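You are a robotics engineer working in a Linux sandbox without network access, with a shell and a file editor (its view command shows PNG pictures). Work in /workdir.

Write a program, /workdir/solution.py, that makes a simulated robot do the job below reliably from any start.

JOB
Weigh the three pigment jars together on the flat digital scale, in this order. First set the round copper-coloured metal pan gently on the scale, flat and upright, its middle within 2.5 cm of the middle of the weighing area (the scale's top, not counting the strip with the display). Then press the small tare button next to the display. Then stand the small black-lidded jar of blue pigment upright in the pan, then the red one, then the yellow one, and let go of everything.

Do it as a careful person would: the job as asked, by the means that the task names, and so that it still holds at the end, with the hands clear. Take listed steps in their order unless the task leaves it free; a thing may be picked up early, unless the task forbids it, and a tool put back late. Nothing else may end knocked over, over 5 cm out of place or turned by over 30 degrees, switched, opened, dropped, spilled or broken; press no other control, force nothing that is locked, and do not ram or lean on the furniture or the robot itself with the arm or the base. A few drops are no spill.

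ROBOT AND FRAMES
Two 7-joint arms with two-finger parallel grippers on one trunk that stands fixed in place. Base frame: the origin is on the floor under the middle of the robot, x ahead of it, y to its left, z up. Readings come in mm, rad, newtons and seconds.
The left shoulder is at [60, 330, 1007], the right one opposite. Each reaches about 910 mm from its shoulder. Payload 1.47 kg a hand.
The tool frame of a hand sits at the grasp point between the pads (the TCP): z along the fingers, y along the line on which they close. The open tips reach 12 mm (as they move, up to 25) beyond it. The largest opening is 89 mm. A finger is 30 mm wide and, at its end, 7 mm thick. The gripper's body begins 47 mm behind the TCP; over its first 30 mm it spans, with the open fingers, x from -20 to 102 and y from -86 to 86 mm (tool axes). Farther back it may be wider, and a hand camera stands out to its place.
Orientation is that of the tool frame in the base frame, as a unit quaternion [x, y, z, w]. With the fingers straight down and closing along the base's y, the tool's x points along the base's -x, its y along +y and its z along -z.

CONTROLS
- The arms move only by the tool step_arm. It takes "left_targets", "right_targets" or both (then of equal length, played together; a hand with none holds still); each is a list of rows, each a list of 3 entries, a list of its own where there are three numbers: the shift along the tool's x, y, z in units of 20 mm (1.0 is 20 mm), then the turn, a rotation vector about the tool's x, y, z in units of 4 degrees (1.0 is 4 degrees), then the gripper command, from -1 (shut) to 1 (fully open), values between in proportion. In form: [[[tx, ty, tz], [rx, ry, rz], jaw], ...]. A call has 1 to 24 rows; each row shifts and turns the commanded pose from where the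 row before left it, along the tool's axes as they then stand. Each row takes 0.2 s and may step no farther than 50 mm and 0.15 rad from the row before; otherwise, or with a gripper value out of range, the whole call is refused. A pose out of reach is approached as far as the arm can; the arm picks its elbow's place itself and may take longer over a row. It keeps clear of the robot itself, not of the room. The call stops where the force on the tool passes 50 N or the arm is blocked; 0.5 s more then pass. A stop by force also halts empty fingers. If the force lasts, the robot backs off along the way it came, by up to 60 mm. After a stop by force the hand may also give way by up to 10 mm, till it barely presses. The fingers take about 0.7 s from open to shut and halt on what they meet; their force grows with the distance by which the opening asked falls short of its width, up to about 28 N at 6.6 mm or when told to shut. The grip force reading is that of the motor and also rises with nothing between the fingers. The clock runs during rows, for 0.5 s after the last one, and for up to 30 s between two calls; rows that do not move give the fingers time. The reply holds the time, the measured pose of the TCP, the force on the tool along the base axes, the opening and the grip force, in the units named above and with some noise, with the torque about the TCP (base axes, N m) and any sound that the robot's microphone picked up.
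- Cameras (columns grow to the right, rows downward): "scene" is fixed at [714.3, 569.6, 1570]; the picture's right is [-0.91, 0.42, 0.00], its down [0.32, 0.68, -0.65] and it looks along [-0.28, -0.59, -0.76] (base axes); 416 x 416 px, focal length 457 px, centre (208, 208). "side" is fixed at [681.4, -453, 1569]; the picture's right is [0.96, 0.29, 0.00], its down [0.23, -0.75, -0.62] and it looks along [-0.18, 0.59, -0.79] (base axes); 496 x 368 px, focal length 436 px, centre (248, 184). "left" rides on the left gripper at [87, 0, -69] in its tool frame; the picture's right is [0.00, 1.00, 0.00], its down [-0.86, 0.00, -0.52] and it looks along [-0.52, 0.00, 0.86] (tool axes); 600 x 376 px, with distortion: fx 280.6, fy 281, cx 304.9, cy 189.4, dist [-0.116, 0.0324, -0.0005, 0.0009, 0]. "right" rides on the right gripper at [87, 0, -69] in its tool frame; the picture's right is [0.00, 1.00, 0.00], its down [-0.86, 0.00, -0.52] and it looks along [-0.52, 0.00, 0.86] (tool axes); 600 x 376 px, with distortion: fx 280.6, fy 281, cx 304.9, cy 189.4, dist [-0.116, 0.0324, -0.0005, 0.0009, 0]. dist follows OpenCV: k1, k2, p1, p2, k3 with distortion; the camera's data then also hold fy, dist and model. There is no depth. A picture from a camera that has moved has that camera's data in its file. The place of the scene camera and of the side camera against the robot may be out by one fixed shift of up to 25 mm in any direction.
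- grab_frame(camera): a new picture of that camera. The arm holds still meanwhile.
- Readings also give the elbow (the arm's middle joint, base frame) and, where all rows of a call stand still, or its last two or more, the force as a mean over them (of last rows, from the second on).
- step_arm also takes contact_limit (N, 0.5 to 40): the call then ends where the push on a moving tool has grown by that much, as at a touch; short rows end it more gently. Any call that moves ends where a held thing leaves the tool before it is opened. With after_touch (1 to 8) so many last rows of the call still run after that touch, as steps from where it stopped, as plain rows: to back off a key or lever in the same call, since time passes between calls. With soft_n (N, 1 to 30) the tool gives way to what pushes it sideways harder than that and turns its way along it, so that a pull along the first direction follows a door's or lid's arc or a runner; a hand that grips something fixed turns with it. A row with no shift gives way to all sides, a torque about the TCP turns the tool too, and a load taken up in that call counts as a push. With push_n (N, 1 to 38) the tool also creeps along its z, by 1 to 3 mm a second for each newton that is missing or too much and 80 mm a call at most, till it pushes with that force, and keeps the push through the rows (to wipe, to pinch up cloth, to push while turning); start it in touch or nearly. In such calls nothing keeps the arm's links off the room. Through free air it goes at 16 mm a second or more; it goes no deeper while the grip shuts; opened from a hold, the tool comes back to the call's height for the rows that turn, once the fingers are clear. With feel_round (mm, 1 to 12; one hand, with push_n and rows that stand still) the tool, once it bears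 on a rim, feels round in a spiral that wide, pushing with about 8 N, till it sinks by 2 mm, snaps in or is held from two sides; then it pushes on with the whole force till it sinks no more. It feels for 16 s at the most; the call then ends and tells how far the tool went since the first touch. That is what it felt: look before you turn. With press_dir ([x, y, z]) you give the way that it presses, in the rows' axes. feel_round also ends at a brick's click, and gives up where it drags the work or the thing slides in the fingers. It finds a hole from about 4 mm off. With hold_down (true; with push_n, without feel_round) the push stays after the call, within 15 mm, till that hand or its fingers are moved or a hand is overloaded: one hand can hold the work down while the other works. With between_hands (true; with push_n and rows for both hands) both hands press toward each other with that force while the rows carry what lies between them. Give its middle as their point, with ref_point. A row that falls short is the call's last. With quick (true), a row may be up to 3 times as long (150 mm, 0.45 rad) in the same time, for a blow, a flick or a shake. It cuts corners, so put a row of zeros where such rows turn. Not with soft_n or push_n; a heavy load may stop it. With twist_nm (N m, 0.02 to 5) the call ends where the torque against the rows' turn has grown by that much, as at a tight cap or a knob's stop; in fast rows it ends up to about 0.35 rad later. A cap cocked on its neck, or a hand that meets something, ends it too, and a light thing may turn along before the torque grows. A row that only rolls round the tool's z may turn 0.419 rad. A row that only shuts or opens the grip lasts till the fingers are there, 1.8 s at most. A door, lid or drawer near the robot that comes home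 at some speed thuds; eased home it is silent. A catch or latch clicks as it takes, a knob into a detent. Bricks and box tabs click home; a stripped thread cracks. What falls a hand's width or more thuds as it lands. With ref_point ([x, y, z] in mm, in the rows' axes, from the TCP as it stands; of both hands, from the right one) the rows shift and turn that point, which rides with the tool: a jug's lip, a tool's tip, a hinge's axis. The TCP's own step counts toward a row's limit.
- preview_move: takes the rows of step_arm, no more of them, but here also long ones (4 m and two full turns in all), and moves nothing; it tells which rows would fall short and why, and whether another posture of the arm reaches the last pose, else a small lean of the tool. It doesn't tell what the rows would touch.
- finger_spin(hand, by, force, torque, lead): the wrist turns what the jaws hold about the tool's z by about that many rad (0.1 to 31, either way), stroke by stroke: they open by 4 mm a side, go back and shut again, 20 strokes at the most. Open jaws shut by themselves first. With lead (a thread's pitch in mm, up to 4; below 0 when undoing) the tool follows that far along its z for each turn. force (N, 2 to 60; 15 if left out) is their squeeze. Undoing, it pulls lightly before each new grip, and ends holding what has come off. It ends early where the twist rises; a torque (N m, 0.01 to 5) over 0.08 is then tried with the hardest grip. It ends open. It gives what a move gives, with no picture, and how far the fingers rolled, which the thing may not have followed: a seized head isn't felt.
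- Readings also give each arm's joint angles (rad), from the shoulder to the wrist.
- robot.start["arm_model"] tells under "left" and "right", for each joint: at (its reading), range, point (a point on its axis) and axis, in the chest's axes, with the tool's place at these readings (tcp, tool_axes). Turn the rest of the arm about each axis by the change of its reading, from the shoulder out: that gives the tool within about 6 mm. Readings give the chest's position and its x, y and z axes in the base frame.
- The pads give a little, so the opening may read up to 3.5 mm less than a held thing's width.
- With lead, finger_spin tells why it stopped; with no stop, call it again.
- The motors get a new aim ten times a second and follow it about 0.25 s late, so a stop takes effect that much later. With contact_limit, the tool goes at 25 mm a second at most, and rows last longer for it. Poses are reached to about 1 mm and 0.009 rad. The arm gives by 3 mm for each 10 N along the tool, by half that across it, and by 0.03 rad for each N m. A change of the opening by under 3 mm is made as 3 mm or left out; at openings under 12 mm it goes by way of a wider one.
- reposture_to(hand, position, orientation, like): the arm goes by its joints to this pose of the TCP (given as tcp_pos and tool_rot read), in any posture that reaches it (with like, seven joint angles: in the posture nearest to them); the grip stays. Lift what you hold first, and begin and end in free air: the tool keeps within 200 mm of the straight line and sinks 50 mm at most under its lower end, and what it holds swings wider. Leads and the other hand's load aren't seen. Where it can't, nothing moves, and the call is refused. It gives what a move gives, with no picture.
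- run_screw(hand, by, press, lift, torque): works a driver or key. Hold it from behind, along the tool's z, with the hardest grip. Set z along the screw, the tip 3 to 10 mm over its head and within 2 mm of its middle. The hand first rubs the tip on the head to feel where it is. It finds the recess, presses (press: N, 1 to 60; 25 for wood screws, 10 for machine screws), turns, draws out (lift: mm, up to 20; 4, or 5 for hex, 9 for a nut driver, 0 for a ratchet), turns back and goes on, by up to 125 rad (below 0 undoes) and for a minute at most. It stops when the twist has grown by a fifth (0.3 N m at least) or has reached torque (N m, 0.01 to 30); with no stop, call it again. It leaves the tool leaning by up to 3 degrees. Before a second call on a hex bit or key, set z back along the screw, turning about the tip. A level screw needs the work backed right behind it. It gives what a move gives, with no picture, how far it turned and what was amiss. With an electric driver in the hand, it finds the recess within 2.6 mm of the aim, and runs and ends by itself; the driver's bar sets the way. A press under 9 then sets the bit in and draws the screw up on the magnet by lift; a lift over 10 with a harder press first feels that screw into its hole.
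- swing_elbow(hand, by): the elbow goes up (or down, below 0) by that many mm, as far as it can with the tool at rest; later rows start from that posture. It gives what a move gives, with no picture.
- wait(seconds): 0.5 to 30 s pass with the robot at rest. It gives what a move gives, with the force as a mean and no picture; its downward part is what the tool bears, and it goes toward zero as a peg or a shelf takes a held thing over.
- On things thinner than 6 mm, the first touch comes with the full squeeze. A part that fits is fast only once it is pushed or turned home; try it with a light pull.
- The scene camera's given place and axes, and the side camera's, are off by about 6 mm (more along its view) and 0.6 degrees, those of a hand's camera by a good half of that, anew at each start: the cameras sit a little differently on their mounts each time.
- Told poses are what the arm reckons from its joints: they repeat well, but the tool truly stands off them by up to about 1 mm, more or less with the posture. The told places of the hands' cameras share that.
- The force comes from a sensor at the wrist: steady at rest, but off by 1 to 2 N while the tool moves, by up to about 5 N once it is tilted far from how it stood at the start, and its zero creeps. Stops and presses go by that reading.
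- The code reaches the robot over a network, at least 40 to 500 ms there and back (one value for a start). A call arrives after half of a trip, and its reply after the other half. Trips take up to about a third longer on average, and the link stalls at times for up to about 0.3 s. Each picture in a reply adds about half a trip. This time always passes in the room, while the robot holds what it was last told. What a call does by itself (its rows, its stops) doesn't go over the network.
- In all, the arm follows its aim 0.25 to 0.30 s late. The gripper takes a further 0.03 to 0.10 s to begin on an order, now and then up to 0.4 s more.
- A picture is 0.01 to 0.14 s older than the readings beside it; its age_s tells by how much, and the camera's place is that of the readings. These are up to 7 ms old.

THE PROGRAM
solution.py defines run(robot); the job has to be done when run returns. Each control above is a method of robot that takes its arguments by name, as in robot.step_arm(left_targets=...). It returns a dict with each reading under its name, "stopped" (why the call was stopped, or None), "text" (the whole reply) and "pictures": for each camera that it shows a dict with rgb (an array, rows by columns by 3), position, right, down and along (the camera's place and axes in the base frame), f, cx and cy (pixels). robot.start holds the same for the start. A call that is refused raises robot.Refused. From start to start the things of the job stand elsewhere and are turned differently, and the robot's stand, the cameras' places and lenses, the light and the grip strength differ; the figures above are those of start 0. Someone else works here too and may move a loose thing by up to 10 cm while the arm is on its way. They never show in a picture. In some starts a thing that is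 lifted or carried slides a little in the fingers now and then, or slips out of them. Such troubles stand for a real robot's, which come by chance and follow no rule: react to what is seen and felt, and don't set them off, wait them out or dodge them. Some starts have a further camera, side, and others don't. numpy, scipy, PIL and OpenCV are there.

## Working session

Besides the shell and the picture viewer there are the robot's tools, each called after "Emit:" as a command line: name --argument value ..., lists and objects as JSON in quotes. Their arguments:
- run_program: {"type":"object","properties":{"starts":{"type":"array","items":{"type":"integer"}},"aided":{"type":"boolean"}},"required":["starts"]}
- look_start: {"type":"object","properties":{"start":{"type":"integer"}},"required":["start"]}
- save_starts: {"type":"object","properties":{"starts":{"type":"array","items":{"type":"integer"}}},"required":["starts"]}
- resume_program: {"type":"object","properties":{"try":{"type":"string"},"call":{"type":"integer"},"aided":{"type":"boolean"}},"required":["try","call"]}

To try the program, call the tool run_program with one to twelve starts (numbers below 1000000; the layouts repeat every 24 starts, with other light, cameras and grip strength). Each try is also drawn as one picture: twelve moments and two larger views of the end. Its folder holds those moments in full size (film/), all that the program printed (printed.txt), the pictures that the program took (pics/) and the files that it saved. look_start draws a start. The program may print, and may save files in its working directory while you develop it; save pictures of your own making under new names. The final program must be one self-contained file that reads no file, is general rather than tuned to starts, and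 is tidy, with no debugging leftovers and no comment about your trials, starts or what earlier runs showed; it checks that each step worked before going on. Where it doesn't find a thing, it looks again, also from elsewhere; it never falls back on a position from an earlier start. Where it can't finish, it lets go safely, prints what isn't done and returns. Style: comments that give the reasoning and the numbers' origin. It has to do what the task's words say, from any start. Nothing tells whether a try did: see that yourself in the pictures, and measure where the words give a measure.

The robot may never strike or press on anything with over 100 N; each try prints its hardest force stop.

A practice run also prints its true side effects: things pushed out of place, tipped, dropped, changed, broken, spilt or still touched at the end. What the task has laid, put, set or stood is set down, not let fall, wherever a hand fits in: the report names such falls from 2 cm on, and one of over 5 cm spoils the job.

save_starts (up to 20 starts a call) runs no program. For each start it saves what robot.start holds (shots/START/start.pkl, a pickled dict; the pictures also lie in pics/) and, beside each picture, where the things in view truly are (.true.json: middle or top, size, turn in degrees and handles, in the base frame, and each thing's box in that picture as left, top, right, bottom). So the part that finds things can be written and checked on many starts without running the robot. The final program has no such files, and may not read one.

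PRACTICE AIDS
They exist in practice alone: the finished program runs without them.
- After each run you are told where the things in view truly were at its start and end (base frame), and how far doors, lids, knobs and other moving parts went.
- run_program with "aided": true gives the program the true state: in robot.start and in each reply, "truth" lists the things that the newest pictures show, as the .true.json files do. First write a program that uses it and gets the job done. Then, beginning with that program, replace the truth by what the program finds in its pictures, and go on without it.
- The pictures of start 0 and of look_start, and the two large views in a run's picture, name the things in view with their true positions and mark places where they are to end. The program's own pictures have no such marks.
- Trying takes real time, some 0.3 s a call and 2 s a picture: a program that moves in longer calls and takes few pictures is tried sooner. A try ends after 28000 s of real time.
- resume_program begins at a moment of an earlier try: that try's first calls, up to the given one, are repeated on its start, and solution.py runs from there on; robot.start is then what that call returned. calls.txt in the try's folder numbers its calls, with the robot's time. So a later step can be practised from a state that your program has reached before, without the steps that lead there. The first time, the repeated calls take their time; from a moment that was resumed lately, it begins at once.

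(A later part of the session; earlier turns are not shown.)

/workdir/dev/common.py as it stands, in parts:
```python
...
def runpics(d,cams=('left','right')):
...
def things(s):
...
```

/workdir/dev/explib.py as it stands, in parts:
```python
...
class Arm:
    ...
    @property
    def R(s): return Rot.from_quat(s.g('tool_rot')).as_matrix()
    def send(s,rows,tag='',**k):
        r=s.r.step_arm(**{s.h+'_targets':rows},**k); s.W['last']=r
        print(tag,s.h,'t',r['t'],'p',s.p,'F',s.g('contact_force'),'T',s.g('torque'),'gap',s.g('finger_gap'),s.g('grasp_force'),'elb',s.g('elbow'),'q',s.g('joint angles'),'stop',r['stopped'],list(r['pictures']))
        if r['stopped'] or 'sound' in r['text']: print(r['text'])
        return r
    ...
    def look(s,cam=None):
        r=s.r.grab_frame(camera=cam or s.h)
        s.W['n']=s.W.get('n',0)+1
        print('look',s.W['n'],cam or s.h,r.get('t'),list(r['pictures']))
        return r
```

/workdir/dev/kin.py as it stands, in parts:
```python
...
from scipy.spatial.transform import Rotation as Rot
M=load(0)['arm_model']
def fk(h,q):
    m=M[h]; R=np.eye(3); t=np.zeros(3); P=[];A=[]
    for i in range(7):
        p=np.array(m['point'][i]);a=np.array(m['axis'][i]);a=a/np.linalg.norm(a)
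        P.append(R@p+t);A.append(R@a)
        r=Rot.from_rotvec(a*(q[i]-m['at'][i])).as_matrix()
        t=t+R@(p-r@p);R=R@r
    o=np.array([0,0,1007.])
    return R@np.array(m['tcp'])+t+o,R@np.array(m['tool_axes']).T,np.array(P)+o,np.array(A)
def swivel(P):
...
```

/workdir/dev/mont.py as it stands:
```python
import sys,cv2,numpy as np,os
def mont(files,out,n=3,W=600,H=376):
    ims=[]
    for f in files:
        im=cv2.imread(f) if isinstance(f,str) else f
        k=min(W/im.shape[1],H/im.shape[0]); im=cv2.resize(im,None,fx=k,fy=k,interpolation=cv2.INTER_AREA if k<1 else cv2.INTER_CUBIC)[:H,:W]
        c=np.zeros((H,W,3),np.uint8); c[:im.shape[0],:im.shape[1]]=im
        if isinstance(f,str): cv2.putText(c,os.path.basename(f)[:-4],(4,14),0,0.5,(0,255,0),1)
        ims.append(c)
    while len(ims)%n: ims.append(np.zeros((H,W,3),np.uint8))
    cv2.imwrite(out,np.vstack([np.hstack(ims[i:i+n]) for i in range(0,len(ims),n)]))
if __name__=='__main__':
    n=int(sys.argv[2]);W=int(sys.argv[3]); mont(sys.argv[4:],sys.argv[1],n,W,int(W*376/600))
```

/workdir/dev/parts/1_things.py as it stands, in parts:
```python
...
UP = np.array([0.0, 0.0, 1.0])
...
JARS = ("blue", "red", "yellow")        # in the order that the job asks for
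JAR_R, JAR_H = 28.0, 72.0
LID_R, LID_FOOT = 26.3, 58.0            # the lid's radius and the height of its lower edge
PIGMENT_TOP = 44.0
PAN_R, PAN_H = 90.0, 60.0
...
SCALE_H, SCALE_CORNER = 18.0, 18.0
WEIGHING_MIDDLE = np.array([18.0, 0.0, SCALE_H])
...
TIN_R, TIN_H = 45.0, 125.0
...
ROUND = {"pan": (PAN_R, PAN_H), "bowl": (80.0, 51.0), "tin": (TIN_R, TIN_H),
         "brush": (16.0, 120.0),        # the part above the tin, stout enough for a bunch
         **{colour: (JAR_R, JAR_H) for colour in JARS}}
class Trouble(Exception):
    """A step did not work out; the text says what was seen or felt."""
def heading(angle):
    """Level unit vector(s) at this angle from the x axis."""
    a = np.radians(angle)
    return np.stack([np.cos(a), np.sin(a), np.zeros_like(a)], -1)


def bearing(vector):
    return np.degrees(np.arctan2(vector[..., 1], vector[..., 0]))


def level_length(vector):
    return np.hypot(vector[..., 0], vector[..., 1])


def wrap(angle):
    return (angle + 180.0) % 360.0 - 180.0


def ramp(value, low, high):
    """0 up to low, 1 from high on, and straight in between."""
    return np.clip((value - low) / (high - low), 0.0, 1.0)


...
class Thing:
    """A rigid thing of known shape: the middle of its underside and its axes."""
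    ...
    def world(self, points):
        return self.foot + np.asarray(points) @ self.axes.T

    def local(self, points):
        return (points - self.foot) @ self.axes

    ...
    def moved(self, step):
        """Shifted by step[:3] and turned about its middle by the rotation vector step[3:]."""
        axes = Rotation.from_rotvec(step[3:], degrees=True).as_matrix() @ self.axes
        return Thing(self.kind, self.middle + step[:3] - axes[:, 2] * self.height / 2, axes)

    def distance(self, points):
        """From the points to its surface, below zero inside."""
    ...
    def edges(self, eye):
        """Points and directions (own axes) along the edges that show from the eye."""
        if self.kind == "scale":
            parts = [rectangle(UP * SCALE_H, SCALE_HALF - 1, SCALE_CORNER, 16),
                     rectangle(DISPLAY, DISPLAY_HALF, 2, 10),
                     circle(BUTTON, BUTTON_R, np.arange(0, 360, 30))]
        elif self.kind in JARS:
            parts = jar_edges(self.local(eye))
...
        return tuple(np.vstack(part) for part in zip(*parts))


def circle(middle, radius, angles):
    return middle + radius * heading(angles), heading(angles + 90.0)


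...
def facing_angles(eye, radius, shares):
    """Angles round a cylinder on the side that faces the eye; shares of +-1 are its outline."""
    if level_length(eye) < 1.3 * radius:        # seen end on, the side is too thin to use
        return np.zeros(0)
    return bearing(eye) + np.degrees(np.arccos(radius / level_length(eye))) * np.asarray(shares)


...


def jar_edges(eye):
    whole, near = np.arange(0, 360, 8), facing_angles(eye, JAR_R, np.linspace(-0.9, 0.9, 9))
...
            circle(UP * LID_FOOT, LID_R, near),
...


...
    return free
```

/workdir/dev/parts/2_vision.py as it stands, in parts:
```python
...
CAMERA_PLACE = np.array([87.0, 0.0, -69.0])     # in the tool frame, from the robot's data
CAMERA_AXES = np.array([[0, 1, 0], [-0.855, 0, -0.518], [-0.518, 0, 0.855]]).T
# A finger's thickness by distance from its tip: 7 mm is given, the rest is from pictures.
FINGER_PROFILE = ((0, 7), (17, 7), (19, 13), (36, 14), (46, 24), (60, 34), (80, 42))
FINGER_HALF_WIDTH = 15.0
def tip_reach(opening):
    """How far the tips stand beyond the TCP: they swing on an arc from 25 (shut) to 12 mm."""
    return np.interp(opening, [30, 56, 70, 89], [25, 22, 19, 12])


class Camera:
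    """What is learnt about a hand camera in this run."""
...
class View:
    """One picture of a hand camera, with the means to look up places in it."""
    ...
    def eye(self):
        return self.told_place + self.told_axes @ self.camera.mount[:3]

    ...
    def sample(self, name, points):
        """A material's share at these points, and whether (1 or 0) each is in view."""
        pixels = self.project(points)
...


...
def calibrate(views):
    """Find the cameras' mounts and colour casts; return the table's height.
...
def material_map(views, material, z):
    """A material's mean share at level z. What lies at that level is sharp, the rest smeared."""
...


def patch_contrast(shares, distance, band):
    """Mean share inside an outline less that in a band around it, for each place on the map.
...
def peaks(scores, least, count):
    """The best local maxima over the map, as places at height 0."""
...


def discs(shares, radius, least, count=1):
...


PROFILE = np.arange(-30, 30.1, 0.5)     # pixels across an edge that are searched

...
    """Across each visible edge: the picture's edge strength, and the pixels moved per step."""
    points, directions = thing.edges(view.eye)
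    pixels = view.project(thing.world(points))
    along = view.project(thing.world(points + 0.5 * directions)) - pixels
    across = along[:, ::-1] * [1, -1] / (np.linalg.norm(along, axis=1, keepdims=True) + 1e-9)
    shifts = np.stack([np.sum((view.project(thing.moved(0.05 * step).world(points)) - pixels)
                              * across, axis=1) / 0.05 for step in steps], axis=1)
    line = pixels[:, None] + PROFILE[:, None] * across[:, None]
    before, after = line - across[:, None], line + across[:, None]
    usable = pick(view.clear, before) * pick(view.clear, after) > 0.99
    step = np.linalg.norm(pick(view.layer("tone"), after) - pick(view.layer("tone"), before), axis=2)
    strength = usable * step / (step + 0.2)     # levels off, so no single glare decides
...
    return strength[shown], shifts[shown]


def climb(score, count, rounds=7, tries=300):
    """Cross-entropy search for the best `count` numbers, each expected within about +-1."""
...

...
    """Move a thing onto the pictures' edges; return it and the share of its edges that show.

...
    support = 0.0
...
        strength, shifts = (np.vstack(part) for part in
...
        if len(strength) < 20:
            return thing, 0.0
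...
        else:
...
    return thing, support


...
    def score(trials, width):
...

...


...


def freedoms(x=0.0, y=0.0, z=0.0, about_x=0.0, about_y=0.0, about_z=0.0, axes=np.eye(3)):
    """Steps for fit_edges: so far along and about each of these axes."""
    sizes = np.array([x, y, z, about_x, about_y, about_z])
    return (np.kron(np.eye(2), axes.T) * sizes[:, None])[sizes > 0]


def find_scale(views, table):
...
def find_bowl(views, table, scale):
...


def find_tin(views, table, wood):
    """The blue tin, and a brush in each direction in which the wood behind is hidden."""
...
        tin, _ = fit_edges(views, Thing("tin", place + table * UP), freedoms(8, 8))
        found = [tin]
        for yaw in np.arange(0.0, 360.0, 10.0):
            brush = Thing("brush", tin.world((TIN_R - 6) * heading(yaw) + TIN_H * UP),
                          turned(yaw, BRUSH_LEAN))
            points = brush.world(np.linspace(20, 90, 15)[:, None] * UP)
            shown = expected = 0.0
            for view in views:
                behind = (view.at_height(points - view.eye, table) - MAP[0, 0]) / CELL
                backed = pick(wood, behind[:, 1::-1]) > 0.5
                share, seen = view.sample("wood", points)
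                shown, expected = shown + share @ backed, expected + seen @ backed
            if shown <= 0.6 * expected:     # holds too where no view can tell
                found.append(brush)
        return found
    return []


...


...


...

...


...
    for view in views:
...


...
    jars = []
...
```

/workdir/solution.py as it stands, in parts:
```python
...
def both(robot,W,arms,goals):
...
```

View /workdir/dev/a.png

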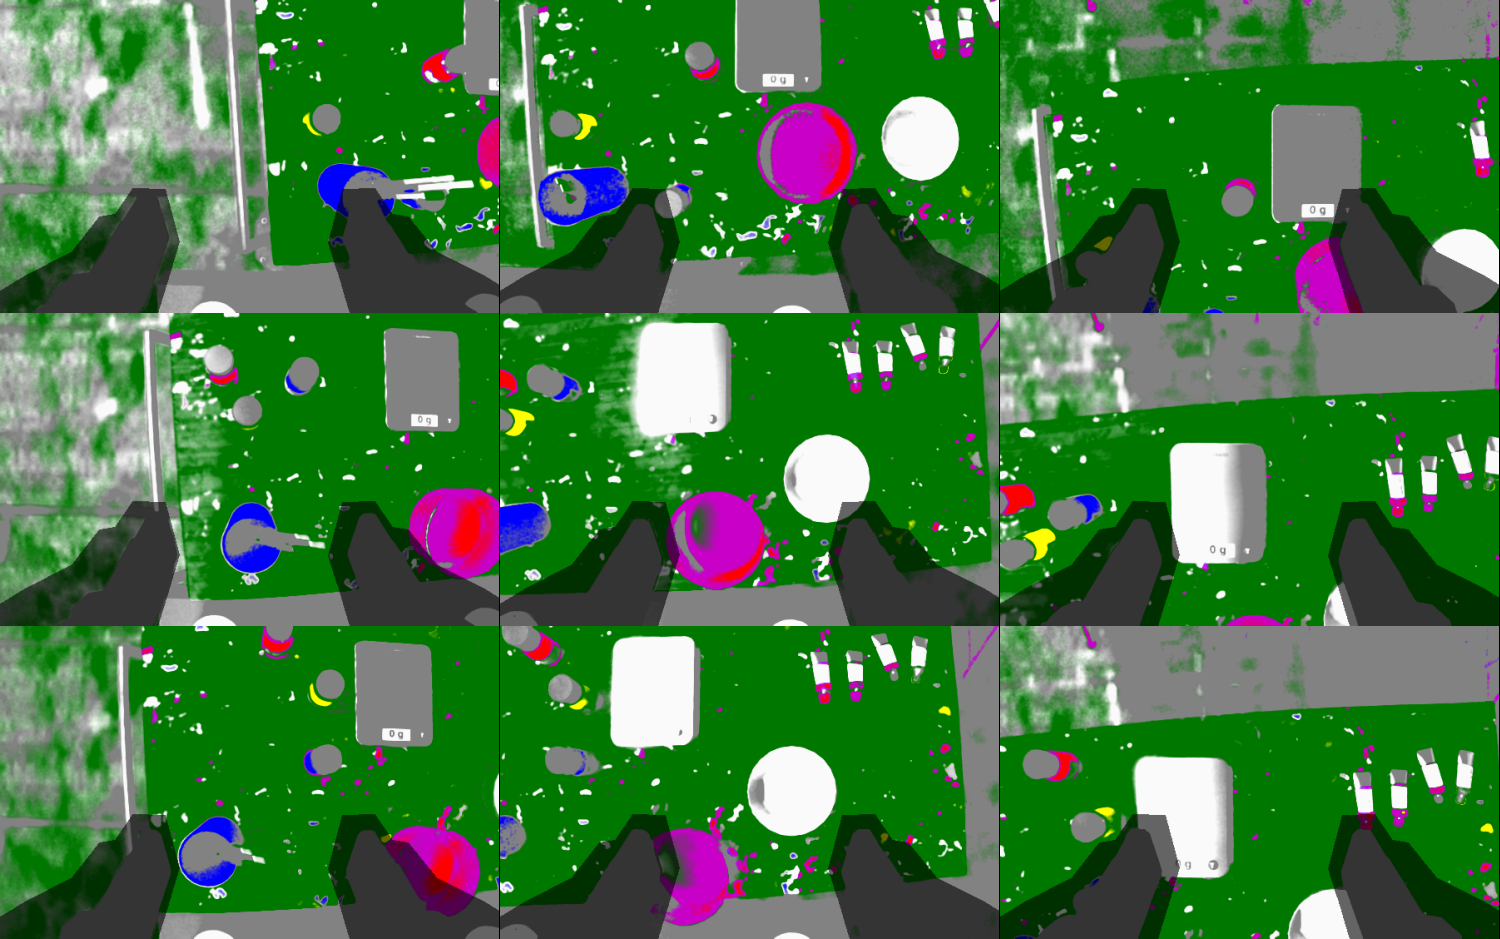

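```bash
cd /workdir; python3 - <<'E'
import re
p='dev/parts/1_things.py';s=open(p).read()
s=s.replace('''        else:   # Rims are polygons; their flats lie about 0.5 mm inside the corners.
            parts = [circle(UP * self.height, ROUND[self.kind][0] - 0.5, np.arange(0, 360, 4))]
''','''        else:   # The rims are thin and many-sided; they show 1 mm inside the outer size.
            parts = [circle(UP * self.height, ROUND[self.kind][0] - 1, np.arange(0, 360, 4))]
        if self.kind == "tin":
            parts += flanks(self.local(eye), TIN_R, np.linspace(5, TIN_H, 25))
''')
i=s.index('def jar_edges')
s=s[:i]+'''def flanks(eye, radius, heights):
    """The two straight edges of a cylinder's outline."""
    return [(radius * out + heights[:, None] * UP, np.tile(UP, (len(heights), 1)))
            for out in heading(facing_angles(eye, radius, [-1, 1]))]


def jar_edges(eye):
    whole, near = np.arange(0, 360, 8), facing_angles(eye, JAR_R, np.linspace(-0.9, 0.9, 9))
    return [circle(UP * JAR_H, LID_R, whole if eye[2] > JAR_H else near),
            circle(UP * LID_FOOT, LID_R, near),
            circle(UP * 2.0, JAR_R - 1, whole if eye[2] < 0 else near),     # its foot is rounded
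            *flanks(eye, LID_R, np.linspace(LID_FOOT + 2, JAR_H - 2, 3)),
            *flanks(eye, JAR_R - 0.5, np.linspace(6, PIGMENT_TOP, 7))]


def unhidden(points, eye, others):
    """Whether the eye sees each point past the other things; steps are under a wall's width."""
    towards = (eye - points) / np.linalg.norm(eye - points, axis=-1, keepdims=True)
    line = points[..., None, :] + np.arange(3.0, 130.0, 5.0)[:, None] * towards[..., None, :]
    free = np.ones(points.shape[:-1], bool)
    for other in others:
        free &= other.distance(line).min(axis=-1) > 0
    return free


'''
open(p,'w').write(s)
p='dev/parts/2_vision.py';s=open(p).read()
s=s.replace("def edge_profiles(view, thing, freedoms):","def edge_profiles(view, thing, steps, others):").replace("the pixels moved per freedom","the pixels moved per step").replace("for step in freedoms], axis=1)","for step in steps], axis=1)")
s=s.replace("shown = usable[:, len(PROFILE) // 2]\n","shown = usable[:, len(PROFILE) // 2] & unhidden(thing.world(points), view.eye, others)\n")
i=s.index('def fit_edges');j=s.index('def freedoms')
s=s[:i]+'''def fit_edges(views, thing, steps, others=()):
    """Move a thing onto the pictures' edges; return it and the share of its edges that show.

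    Each row of steps (as for Thing.moved) is a way in which the thing may well be off."""
    support = 0.0
    for window in (None, 4.0, 2.5, 2.0):        # a wide search, then ever nearer edges (pixels)
        strength, shifts = (np.vstack(part) for part in
                            zip(*[edge_profiles(view, thing, steps, others) for view in views]))
        if len(strength) < 20:
            return thing, 0.0
        if window is None:
            amounts = strongest_overlay(strength, shifts)
        else:
            amounts, support = nearest_overlay(strength, shifts, window)
        thing = thing.moved(amounts @ steps)
    return thing, support


def strongest_overlay(strength, shifts):
    """The amounts of each step that gather most edge strength, searched from blurred to sharp."""
    def score(trials, width):
        blurred = gaussian_filter1d(strength, 1 + 0.6 * width * np.linalg.norm(shifts, axis=1).mean())
        at = np.rint((trials @ shifts.T - PROFILE[0]) / (PROFILE[1] - PROFILE[0])).astype(int)
        return blurred[np.arange(len(shifts)), np.clip(at, 0, len(PROFILE) - 1)].mean(axis=1)

    return climb(score, shifts.shape[1])


def nearest_overlay(strength, shifts, window):
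    """Robust least squares onto the strongest edge within the window, and the share that agrees."""
    near = strength * (np.abs(PROFILE) <= window)
    top = near.max(axis=1)
    crest = np.maximum(near - 0.9 * top[:, None], 0) + 1e-9
    offsets = crest @ PROFILE / crest.sum(axis=1)
    real = ramp(top, 0.25, 0.45)        # wood grain and noise stay under about 0.35
    amounts = np.zeros(shifts.shape[1])
    for tolerance in (window, window / 2, 1.0):
        weighted = shifts.T * real / (1 + ((offsets - shifts @ amounts) / tolerance) ** 2)
        amounts = np.linalg.solve(weighted @ shifts + 2 * np.eye(len(amounts)), weighted @ offsets)
    return amounts, np.mean(real * (np.abs(offsets - shifts @ amounts) < 1.75))


'''+s[j:]
s=s.replace('''    blue = material_map(views, "blue", table + TIN_H / 2)
    for place in discs(blue, TIN_R, 0.15):
''','''    # Its inside is too dark to look blue, so it also counts that no wood shows through it.
    blue = cv2.blur(material_map(views, "blue", table + 10), (25, 25))
    solid = 1 - np.max([material_map(views, "wood", table + h) for h in (5, 60, 120)], axis=0)
    shape = patch_contrast(solid ** 2, lambda p: level_length(p) - TIN_R, 12)
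    for place in peaks(shape * ramp(blue, 0.1, 0.3), 0.2, 1):
''')
s+='''def find_pan(views, table, scale):
    """Its rim is a copper disc, whether it stands on the table, the scale or aslant on both."""
    fits = [fit_edges(views, Thing("pan", place + z * UP), freedoms(5, 5, 6, 4, 4))
            for z in (table, table + SCALE_H)
            for place in discs(material_map(views, "copper", z + PAN_H), PAN_R, 0.15)]
    pan, support = max(fits, key=lambda fit: fit[1], default=(None, 0.0))
    return pan if support > 0.6 else None


def lid_share(views, jar, others):
    """How much of the lid's top looks grey."""
    points = jar.world(np.vstack([r * heading(np.arange(0, 360, 30)) for r in (10, 20)]) + JAR_H * UP)
    return mean_share(views, "grey", lambda eye: points, others)


def pigment_share(views, jar, colour, others):
    """How much of the jar's side shows this pigment; its label covers up to about half."""
    def side(eye):
        out = JAR_R * heading(facing_angles(jar.local(eye), JAR_R, np.linspace(-0.8, 0.8, 9)))
        return jar.world((out[:, None] + np.linspace(6, PIGMENT_TOP - 3, 6)[:, None] * UP).reshape(-1, 3))

    return mean_share(views, colour, side, others)


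def mean_share(views, material, points_for, others):
    total = count = 0.0
    for view in views:
        points = points_for(view.eye)
        free = unhidden(points, view.eye, others)
        share, seen = view.sample(material, points)
        total, count = total + share @ free, count + seen @ free
    return total / (count + 1)


def find_standing_jars(views, levels, others):
    """All upright jars, whatever their colour, on any of these levels."""
    fits = [fit_edges(views, Thing(JARS[0], place + z * UP), freedoms(4, 4, 1), others)
            for z in levels for place in discs(material_map(views, "grey", z + JAR_H), LID_R, 0.25, 12)]
    jars = []
    for jar, support in sorted(fits, key=lambda fit: -fit[1]):
        if (support > 0.65 and lid_share(views, jar, others) > 0.6
                and all(level_length(jar.foot - other.foot) > JAR_R for other in jars)):
            jars.append(jar)
    return jars


'''
open(p,'w').write(s)
E
cat > dev/t2.py <<'E'
from t1 import *
for d in sorted(glob.glob(sys.argv[1])):
    s=int(d.split('start')[1]);C={'left':Camera(),'right':Camera()};T=things(s)
    V=[View(p,C[p['cam']],89) for p in runpics(d)[:10]];z=calibrate(V);t=time.time()
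    sc=find_scale(V,z);wood=material_map(V,'wood',z);tin=find_tin(V,z,wood);bowl=find_bowl(V,z,sc);pan=find_pan(V,z,sc);J=[]
    O=[pan,tin[0]]
    for j in find_standing_jars(V,[z],O):
        k=min(JARS,key=lambda k:level_length(T[k]-j.foot))
        J.append(f"{k[0]}{level_length(j.foot-T[k]):.1f} "+'/'.join(f'{100*pigment_share(V,j,c,O):.0f}' for c in JARS))
    print(s,round(z,1),'sc',(sc.world(WEIGHING_MIDDLE)-T['area'])[:2].round(1),bearing(sc.axes[:,0]).round(1),'tin',level_length(tin[0].foot-T['tin']).round(),*[int(round(bearing(b.axes[:,2]))) for b in tin[1:]],'pan',(pan.middle-T['pan']).round(1),round(pan.lean,1),*J,round(time.time()-t,1))
E
python3 dev/t2.py 'runs/005_*'
cat > dev/parts/3_arm.py <<'E'
# ---------------------------------------------------------------------------------------
# The arms. A pose is [x, y, z, yaw, tilt, roll]: with all angles zero the fingers point
# down and the camera is on the side away from the robot; tilt swings the fingertips toward
# the camera's side (which lifts the camera and adds reach), roll swings them to the left.
# ---------------------------------------------------------------------------------------
WIDE_OPEN = 89.0
ROW_SHIFT, ROW_TURN, MOST_ROWS = 20.0, 4.0, 24      # step_arm's units and its limit
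# (mm, degrees) for each row of 0.2 s; the limits are 50 mm and 8.6 degrees.
BRISK, STEADY, SLOW, CREEP = (36.0, 7.0), (22.0, 5.0), (5.0, 2.0), (1.5, 1.0)
FINGERS_DOWN = np.diag([1.0, -1.0, -1.0])


def tool_axes(poses):
    angles = np.asarray(poses)[..., 3:] * [1, -1, 1]
    turns = Rotation.from_euler("ZYX", angles.reshape(-1, 3), degrees=True).as_matrix()
    return (turns @ FINGERS_DOWN).reshape(angles.shape[:-1] + (3, 3))


def raised(poses, by):
    return np.asarray(poses) + np.multiply.outer(by, [0, 0, 1.0, 0, 0, 0])


def into_tool(thing, pose):
    """The thing as the tool at this pose has it, in the tool's frame."""
    axes = tool_axes(pose)
    return Thing(thing.kind, (thing.foot - pose[:3]) @ axes, axes.T @ thing.axes)


def out_of_tool(held, pose):
    axes = tool_axes(pose)
    return Thing(held.kind, pose[:3] + axes @ held.foot, axes @ held.axes)


def standing_pose(held, spot, yaw):
    """The pose, at this yaw, with which the held thing stands upright on the spot."""
    x, y, z = held.axes[:, 2]
    pose = np.r_[spot, yaw, np.degrees([np.arcsin(x), np.arctan2(-y, -z)])]
    pose[:3] -= tool_axes(pose) @ held.foot
    return pose


def leg_lengths(corners, pace):
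    """How many rows each leg between these poses takes."""
    legs = np.diff(corners, axis=0)
    return np.maximum(np.linalg.norm(legs[:, :3], axis=1) / pace[0],
                      np.linalg.norm(legs[:, 3:], axis=1) / pace[1])


def spaced(corners, count):
    """So many poses, evenly along the way through the corners."""
    done = np.r_[0, np.cumsum(leg_lengths(corners, BRISK) + 1e-6)]
    return np.stack([np.interp(np.linspace(0, done[-1], count + 1)[1:], done, column)
                     for column in np.transpose(corners)], axis=1)


def hand_balls(opening):
    """Balls [x, y, z, radius] in the tool's frame that make up the hand, from its given sizes."""
    balls = [(*CAMERA_PLACE, 23), (62, 0, -100, 18),            # camera and its bracket
             (-45, 0, -105, 30), (0, 0, -130, 48), (0, 0, -165, 52), (0, 0, -205, 50),
             (0, 0, -247, 55)]
    for side in (-1, 1):
        balls += [(0, side * (opening / 2 + 22), -64, 20), (0, side * 22, -70, 22),
                  (0, side * 28, -98, 38)]
        for back in (3.5, 13, 24, 34, 46, 58):
            r = np.interp(back, *np.transpose(FINGER_PROFILE)) / 2
            balls += [(x * max(FINGER_HALF_WIDTH - r, 0), side * (opening / 2 + r),
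                       tip_reach(opening) - back, r) for x in (-1, 0, 1)]
    return np.unique(balls, axis=0)


def load_balls(held):
    """Points (balls of no size) round a held thing's foot, waist and top, in the tool's frame."""
    radius, height = ROUND[held.kind]
    ring = radius * heading(np.linspace(0, 360, 8 + int(radius / 4), endpoint=False))
    points = held.world(np.vstack([ring[::3] / 2, ring, ring + UP * height / 2, ring + UP * height]))
    return np.c_[points, np.zeros(len(points))]


def clearance(poses, balls, distance):
    """Least room between the balls, carried by the tool, and the surroundings, for each pose."""
    centres = poses[..., None, :3] + balls[:, :3] @ np.swapaxes(tool_axes(poses), -1, -2)
    return (distance(centres) - balls[:, 3]).min(axis=-1)


def crowding(room, least, ample):
    """A cost: 0 with ample room, 1 with the least that will do, and forbidding below that."""
    return ramp(-room, -ample, -least) ** 2 + FORBIDDEN * (room < least)


FORBIDDEN = 1000.0


class Link:
    """The robot and its latest readings."""

    def __init__(self, robot):
        self.robot = robot
        self.readings = robot.start

    def call(self, control, **arguments):
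        try:
            reply = getattr(self.robot, control)(**arguments)
        except self.robot.Refused as refusal:
            raise Trouble(f"the robot refused {control}: {refusal}") from refusal
        self.readings = {**self.readings, **reply}
        return reply


class Arm:
    """One arm with its hand and camera: readings, plain moves and a model of its joints."""

    def __init__(self, link, side):
        self.link, self.side = link, side
        self.outward = 1.0 if side == "left" else -1.0
        self.camera = Camera()
        self.jaw = 1.0
        self.held = None        # the thing in the fingers, in the tool's frame
        self.model = {k: np.array(v, float) for k, v in link.readings["arm_model"][side].items()}
        shoulder, elbow, wrist = self.model["point"][[0, 3, 4]]
        self.full_span = np.linalg.norm(elbow - shoulder) + np.linalg.norm(wrist - elbow)
        self.shoulder = self.chain(self.read("joint angles")[None])[2][0, 0]

    def read(self, name):
        return np.array(self.link.readings[f"{self.side}_{name}"], float)

    @property
    def opening(self):
        return float(self.read("finger_gap"))

    @property
    def pose(self):
        """The yaw is counted as the last joint is wound, so that turning never crosses its stop."""
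        place = self.read("tcp_pos")
        turn = Rotation.from_quat(self.read("tool_rot")) * Rotation.from_matrix(FINGERS_DOWN)
        yaw, pitch, roll = turn.as_euler("ZYX", degrees=True)
        sense = -np.sign(self.model["axis"][6] @ self.model["tool_axes"][2])
        wound = self.facing(place) + sense * np.degrees(self.read("joint angles")[6])
        return np.r_[place, wound + wrap(yaw - wound), -pitch, roll]

    def facing(self, place):
        """The yaw at which the last joint is near its middle when the hand is at this place."""
        return bearing(place[..., :3] - self.shoulder)

    def unwound(self, pose):
        """The same pose with its yaw within half a turn of that."""
        facing = self.facing(pose)
        return np.r_[pose[:3], facing + wrap(pose[3] - facing), pose[4:]]

    def view(self, reply):
        return View(reply["pictures"][self.side], self.camera, self.opening)

    def look(self):
        return self.view(self.link.call("grab_frame", camera=self.side))

    def rows(self, poses):
        poses = np.vstack([self.pose, *poses])
        axes = tool_axes(poses)
        shifts = np.einsum("nji,nj->ni", axes[:-1], np.diff(poses[:, :3], axis=0))
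        turns = Rotation.from_matrix(np.swapaxes(axes[:-1], 1, 2) @ axes[1:]).as_rotvec(degrees=True)
        return [[list(shift / ROW_SHIFT), list(turn / ROW_TURN), self.jaw]
                for shift, turn in zip(shifts, turns)]

    def step(self, rows, **options):
        return self.link.call("step_arm", **{f"{self.side}_targets": rows}, **options)["stopped"]

    def drive(self, corners, pace, **options):
        """Go through these poses in straight legs; return why the robot stopped, if it did."""
        corners = np.vstack([self.pose, *corners])
        poses = [pose for a, b, rows in zip(corners, corners[1:], leg_lengths(corners, pace))
                 for pose in np.linspace(a, b, int(np.ceil(rows)) + 1)[1:]]
        for first in range(0, len(poses), MOST_ROWS - 1):
            piece = poses[first:first + MOST_ROWS - 1]
            stopped = self.step(self.rows(piece + piece[-1:]), **options)   # one row to settle
            if stopped:
                return stopped
        return None

    def go(self, corners, pace, **options):
        """Like drive, where nothing should be met and the last pose has to be reached."""
        stopped = self.drive(corners, pace, **options)
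        short = np.linalg.norm(self.pose[:3] - corners[-1][:3])
        if stopped or short > 8:        # the robot is good to 1 or 2 mm where it can reach
            raise Trouble(f"the {self.side} hand ended {short:.0f} mm off its aim ({stopped})")

    def set_opening(self, opening):
        self.jaw = 2 * opening / WIDE_OPEN - 1
        self.step([[[0, 0, 0], [0, 0, 0], self.jaw]] * 2)

    def steady_force(self):
        """The upward force on the hand at rest, where the sensor is at its best."""
        self.link.call("wait", seconds=0.5)
        return self.read("contact_force")[2]

    def chain(self, joints):
        """For each row of joint angles: the TCP, the tool's axes, the joints' points and axes."""
        turn = np.tile(np.transpose(self.link.readings["chest axes"]), (len(joints), 1, 1))
        shift = np.array(self.link.readings["chest position"])
        points, axes = [], []
        for point, axis, angles in zip(self.model["point"], self.model["axis"],
                                       (joints - self.model["at"]).T):
            points.append(turn @ point + shift)
            axes.append(turn @ axis)
            turn = turn @ Rotation.from_rotvec(angles[:, None] * axis).as_matrix()
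            shift = points[-1] - turn @ point
        return (turn @ self.model["tcp"] + shift, turn @ self.model["tool_axes"].T,
                np.stack(points, axis=1), np.stack(axes, axis=1))

    def rehearse(self, ways):
        """Follow many ways (way, step, pose) on the model; return the strain and the arm's balls.

        The robot spends its spare joint on moving the joints least, and so does this."""
        joints = np.tile(self.read("joint angles"), (len(ways), 1))
        tcp, tool, points, axes = self.chain(joints)
        strains, balls = [], []
        for poses in np.swapaxes(ways, 0, 1):
            wanted = tool_axes(poses)
            for _ in range(3):      # Newton steps, in metres and radians
                error = np.c_[(poses[:, :3] - tcp) / 1000,
                              np.cross(tool, wanted, axis=1).sum(axis=2) / 2]
                slopes = np.concatenate([np.cross(axes, tcp[:, None] - points) / 1000, axes], axis=2)
                damped = np.swapaxes(slopes, 1, 2) @ slopes + 1e-4 * np.eye(6)
                change = slopes @ np.linalg.solve(damped, error[..., None])
                joints = joints + np.clip(change[..., 0], -0.4, 0.4)
                tcp, tool, points, axes = self.chain(joints)
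            missed = np.linalg.norm(poses[:, :3] - tcp, axis=1) > 2
            strains.append(self.strain(joints, points) + FORBIDDEN * missed)
            balls.append(arm_balls(points, axes))
        return np.stack(strains, axis=1), np.stack(balls, axis=1)

    def strain(self, joints, points):
        """A cost for being near full stretch, tightly folded, a joint's stop or a straight wrist."""
        span = np.linalg.norm(points[:, 4] - points[:, 0], axis=1)
        low, high = self.model["range"].T
        return (crowding(self.full_span - span, 9, 50) + crowding(span, 200, 300)
                + crowding(np.minimum(joints - low, high - joints).min(axis=1), 0.12, 0.7)
                + crowding(joints[:, 5], 0.2, 0.6))     # at 0 the elbow would swing round


ARM_RADIUS = 55.0       # the links are about 100 mm thick


def arm_balls(points, axes):
    """Centres of balls along the upper arm and forearm; elbow and wrist bulge along their axes."""
    shoulder, elbow, wrist = points[:, 0], points[:, 3], points[:, 4]
    return np.stack([shoulder + (elbow - shoulder) * share for share in (0.6, 0.8)]
                    + [elbow + (wrist - elbow) * share for share in np.linspace(0, 1, 9)]
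                    + [place + side * axes[:, joint] for side in (-55, 55) for place, joint in
                       ((elbow, 3), (wrist, 5), (0.8 * wrist + 0.2 * elbow, 5))], axis=1)


E
```

```text
0 780.4 sc [-0.3  0.4] 0.2 tin 2.0 -70 -60 pan [ 0.4  0.8 -1.1] 1.7 r0.6 0/43/0 b0.3 35/0/0 y0.3 0/0/23 3.8
1 779.5 sc [-0.3  0.9] 0.3 tin 1.0 -100 -90 -70 -60 -50 pan [-1.   0.7 -1.2] 1.8 y2.1 0/0/49 r1.6 0/37/0 b1.7 54/0/0 3.3
10 779.9 sc [-0.1  0.8] 0.2 tin 0.0 60 180 -110 -100 -90 -80 -70 -60 -50 pan [-0.2  1.5 -2.6] 3.0 b0.9 39/0/0 r0.5 0/35/0 y1.1 0/0/41 3.5
2 780.4 sc [-1.6  0. ] 0.2 tin 1.0 -90 -80 -70 pan [-0.8  1.1 -2.8] 3.4 r1.3 0/54/0 b1.3 44/0/0 y1.1 0/0/52 3.1
22 779.2 sc [-1.5  0.7] -0.0 tin 2.0 40 50 60 70 -90 -70 -60 pan [-1.2  0.8 -2.2] 2.0 y1.7 0/0/56 r1.7 0/35/0 b2.0 35/0/0 3.3
3 779.7 sc [-0.4 -0.2] -0.2 tin 1.0 -60 -50 pan [-0.6  1.5 -2. ] 1.2 b1.0 50/0/0 r0.7 0/59/0 y0.6 0/0/56 3.6
4 777.2 sc [ 1.4 -1.9] 0.2 tin 1.0 -160 -90 -80 -70 -50 pan [ 0.6 -1.9 -3.9] 0.8 r1.9 0/50/0 y1.5 0/0/34 b1.1 45/0/0 3.3
5 779.2 sc [0.2 0.9] 0.1 tin 1.0 -80 -70 pan [ 0.7  1.8 -2.6] 1.7 b0.9 39/0/0 y0.8 0/0/66 r0.6 0/61/0 3.6
6 780.3 sc [-0.6 -0.1] 0.1 tin 0.0 -120 -110 -100 -90 -80 -70 -60 -50 pan [0.  1.6 0. ] 1.6 r0.5 0/53/0 b0.1 50/0/0 y0.9 0/0/51 3.9
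7 779.1 sc [ 0.6 -0.7] -0.2 tin 1.0 160 180 -170 -60 pan [ 0.1  0.7 -1.6] 1.3 r1.1 0/50/0 b0.6 35/0/0 y0.6 0/0/51 3.2
8 780.5 sc [-0.2 -0.4] 0.1 tin 2.0 -70 pan [-0.   1.1 -0.2] 2.0 r0.8 0/46/0 b0.4 35/0/0 y0.3 0/0/44 3.0
9 779.6 sc [-1.  -0.7] 0.1 tin 2.0 -70 pan [ 0.1  1.3 -2.1] 1.7 b1.0 40/0/0 y1.5 0/0/33 r1.9 0/27/0 3.6
```

```bash
cd /workdir; ls; ls dev dev/parts runs; cat dev/parts/1_things.py
```

```text
dev
pics
runs
shots
solution.py
start0
dev:
a.png
b.png
cal0.py
cal005.pkl
common.py
explib.py
kin.py
lay.py
m_left0.png
m_left1.png
m_right0.png
m_right1.png
m_scene0.png
m_scene1.png
mont.py
parts
shape.py
t1.py
t2.py

dev/parts:
1_things.py
2_vision.py
3_arm.py

runs:
003_start0
004_start22
004_start5
004_start6
004_start7
005_start0
005_start1
005_start10
005_start2
005_start22
005_start3
005_start4
005_start5
005_start6
005_start7
005_start8
005_start9
"""Weigh three pigment jars: pan onto the scale, tare, then the blue, red and yellow jar.

Only the hand cameras are used: they come close, and they can be calibrated on the spot.
Every place, the table's height too, is measured anew in each run; only the things' shapes
are known beforehand. Lengths are in mm, angles in degrees, forces in N, in the base frame.
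"""
from itertools import combinations, product

import cv2
import numpy as np
from scipy.ndimage import gaussian_filter1d, maximum_filter
from scipy.optimize import least_squares
from scipy.spatial.transform import Rotation

UP = np.array([0.0, 0.0, 1.0])

# ---------------------------------------------------------------------------------------
# The things. Outer sizes are the items' own; the details are read off rectified close-ups.
# ---------------------------------------------------------------------------------------
JARS = ("blue", "red", "yellow")        # in the order that the job asks for
JAR_R, JAR_H = 28.0, 72.0
LID_R, LID_FOOT = 26.3, 58.0            # the lid's radius and the height of its lower edge
PIGMENT_TOP = 44.0
PAN_R, PAN_H = 90.0, 60.0
PAN_FLOOR = 6.0                         # height of the inner floor
PAN_INNER_R = 84.0                      # the wall tapers; this is at the fingertips' depth
SCALE_HALF = np.array([110.0, 85.0])    # its x runs from the display to the far end
SCALE_H, SCALE_CORNER = 18.0, 18.0
WEIGHING_MIDDLE = np.array([18.0, 0.0, SCALE_H])
DISPLAY, DISPLAY_HALF = np.array([-86.0, 0.0, SCALE_H]), np.array([12.3, 30.2])
BUTTON, BUTTON_R = np.array([-86.0, -55.0, SCALE_H + 2.0]), 8.0
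TIN_R, TIN_H = 45.0, 125.0
BRUSH_LEAN = 30.0                       # a brush that lies across the tin leans this much
ROUND = {"pan": (PAN_R, PAN_H), "bowl": (80.0, 51.0), "tin": (TIN_R, TIN_H),
         "brush": (16.0, 120.0),        # the part above the tin, stout enough for a bunch
         **{colour: (JAR_R, JAR_H) for colour in JARS}}


class Trouble(Exception):
    """A step did not work out; the text says what was seen or felt."""


def heading(angle):
    """Level unit vector(s) at this angle from the x axis."""
    a = np.radians(angle)
    return np.stack([np.cos(a), np.sin(a), np.zeros_like(a)], -1)


def bearing(vector):
    return np.degrees(np.arctan2(vector[..., 1], vector[..., 0]))


def level_length(vector):
    return np.hypot(vector[..., 0], vector[..., 1])


def wrap(angle):
    return (angle + 180.0) % 360.0 - 180.0


def ramp(value, low, high):
    """0 up to low, 1 from high on, and straight in between."""
    return np.clip((value - low) / (high - low), 0.0, 1.0)


def turned(yaw, pitch=0.0):
    return Rotation.from_euler("ZY", [yaw, pitch], degrees=True).as_matrix()


def corner_distance(a, b):
    """Signed distance to a solid, from the signed distances to two of its square faces."""
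    return np.hypot(np.maximum(a, 0), np.maximum(b, 0)) + np.minimum(np.maximum(a, b), 0)


class Thing:
    """A rigid thing of known shape: the middle of its underside and its axes."""

    def __init__(self, kind, foot, axes=None):
        self.kind = kind
        self.foot = np.array(foot, float)
        self.axes = np.eye(3) if axes is None else axes

    def world(self, points):
        return self.foot + np.asarray(points) @ self.axes.T

    def local(self, points):
        return (points - self.foot) @ self.axes

    @property
    def height(self):
        return SCALE_H if self.kind == "scale" else ROUND[self.kind][1]

    @property
    def middle(self):
        return self.world(UP * self.height / 2)

    @property
    def lean(self):
        return np.degrees(np.arccos(np.clip(self.axes[2, 2], -1, 1)))

    def moved(self, step):
        """Shifted by step[:3] and turned about its middle by the rotation vector step[3:]."""
        axes = Rotation.from_rotvec(step[3:], degrees=True).as_matrix() @ self.axes
        return Thing(self.kind, self.middle + step[:3] - axes[:, 2] * self.height / 2, axes)

    def distance(self, points):
        """From the points to its surface, below zero inside."""
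        p = self.local(points)
        above = np.abs(p[..., 2] - self.height / 2) - self.height / 2
        if self.kind == "scale":
            beside = np.abs(p[..., :2]) - SCALE_HALF
            return corner_distance(corner_distance(beside[..., 0], beside[..., 1]), above)
        radius = level_length(p)
        beside = radius - ROUND[self.kind][0]
        if self.kind == "pan":
            wall = corner_distance(np.maximum(beside, PAN_INNER_R - radius), above)
            return np.minimum(wall, corner_distance(beside, p[..., 2] - PAN_FLOOR))
        return corner_distance(beside, above)

    def edges(self, eye):
        """Points and directions (own axes) along the edges that show from the eye."""
        if self.kind == "scale":
            parts = [rectangle(UP * SCALE_H, SCALE_HALF - 1, SCALE_CORNER, 16),
                     rectangle(DISPLAY, DISPLAY_HALF, 2, 10),
                     circle(BUTTON, BUTTON_R, np.arange(0, 360, 30))]
        elif self.kind in JARS:
            parts = jar_edges(self.local(eye))
        else:   # The rims are thin and many-sided; they show 1 mm inside the outer size.
            parts = [circle(UP * self.height, ROUND[self.kind][0] - 1, np.arange(0, 360, 4))]
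        if self.kind == "tin":
            parts += flanks(self.local(eye), TIN_R, np.linspace(5, TIN_H, 25))
        return tuple(np.vstack(part) for part in zip(*parts))


def circle(middle, radius, angles):
    return middle + radius * heading(angles), heading(angles + 90.0)


def rectangle(middle, half, corner, count):
    """Points and directions along a level rectangle's sides, leaving out the corners."""
    points, directions = [], []
    for side in range(4):
        out, along = heading(90.0 * side), heading(90.0 * side + 90)
        steps = np.linspace(-1, 1, count)[:, None] * (half[1 - side % 2] - corner)
        points.append(middle + out * half[side % 2] + steps * along)
        directions.append(np.tile(along, (count, 1)))
    return np.vstack(points), np.vstack(directions)


def facing_angles(eye, radius, shares):
    """Angles round a cylinder on the side that faces the eye; shares of +-1 are its outline."""
    if level_length(eye) < 1.3 * radius:        # seen end on, the side is too thin to use
        return np.zeros(0)
    return bearing(eye) + np.degrees(np.arccos(radius / level_length(eye))) * np.asarray(shares)


def flanks(eye, radius, heights):
    """The two straight edges of a cylinder's outline."""
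    return [(radius * out + heights[:, None] * UP, np.tile(UP, (len(heights), 1)))
            for out in heading(facing_angles(eye, radius, [-1, 1]))]


def jar_edges(eye):
    whole, near = np.arange(0, 360, 8), facing_angles(eye, JAR_R, np.linspace(-0.9, 0.9, 9))
    return [circle(UP * JAR_H, LID_R, whole if eye[2] > JAR_H else near),
            circle(UP * LID_FOOT, LID_R, near),
            circle(UP * 2.0, JAR_R - 1, whole if eye[2] < 0 else near),     # its foot is rounded
            *flanks(eye, LID_R, np.linspace(LID_FOOT + 2, JAR_H - 2, 3)),
            *flanks(eye, JAR_R - 0.5, np.linspace(6, PIGMENT_TOP, 7))]


def unhidden(points, eye, others):
    """Whether the eye sees each point past the other things; steps are under a wall's width."""
    towards = (eye - points) / np.linalg.norm(eye - points, axis=-1, keepdims=True)
    line = points[..., None, :] + np.arange(3.0, 130.0, 5.0)[:, None] * towards[..., None, :]
    free = np.ones(points.shape[:-1], bool)
    for other in others:
        free &= other.distance(line).min(axis=-1) > 0
    return free
```

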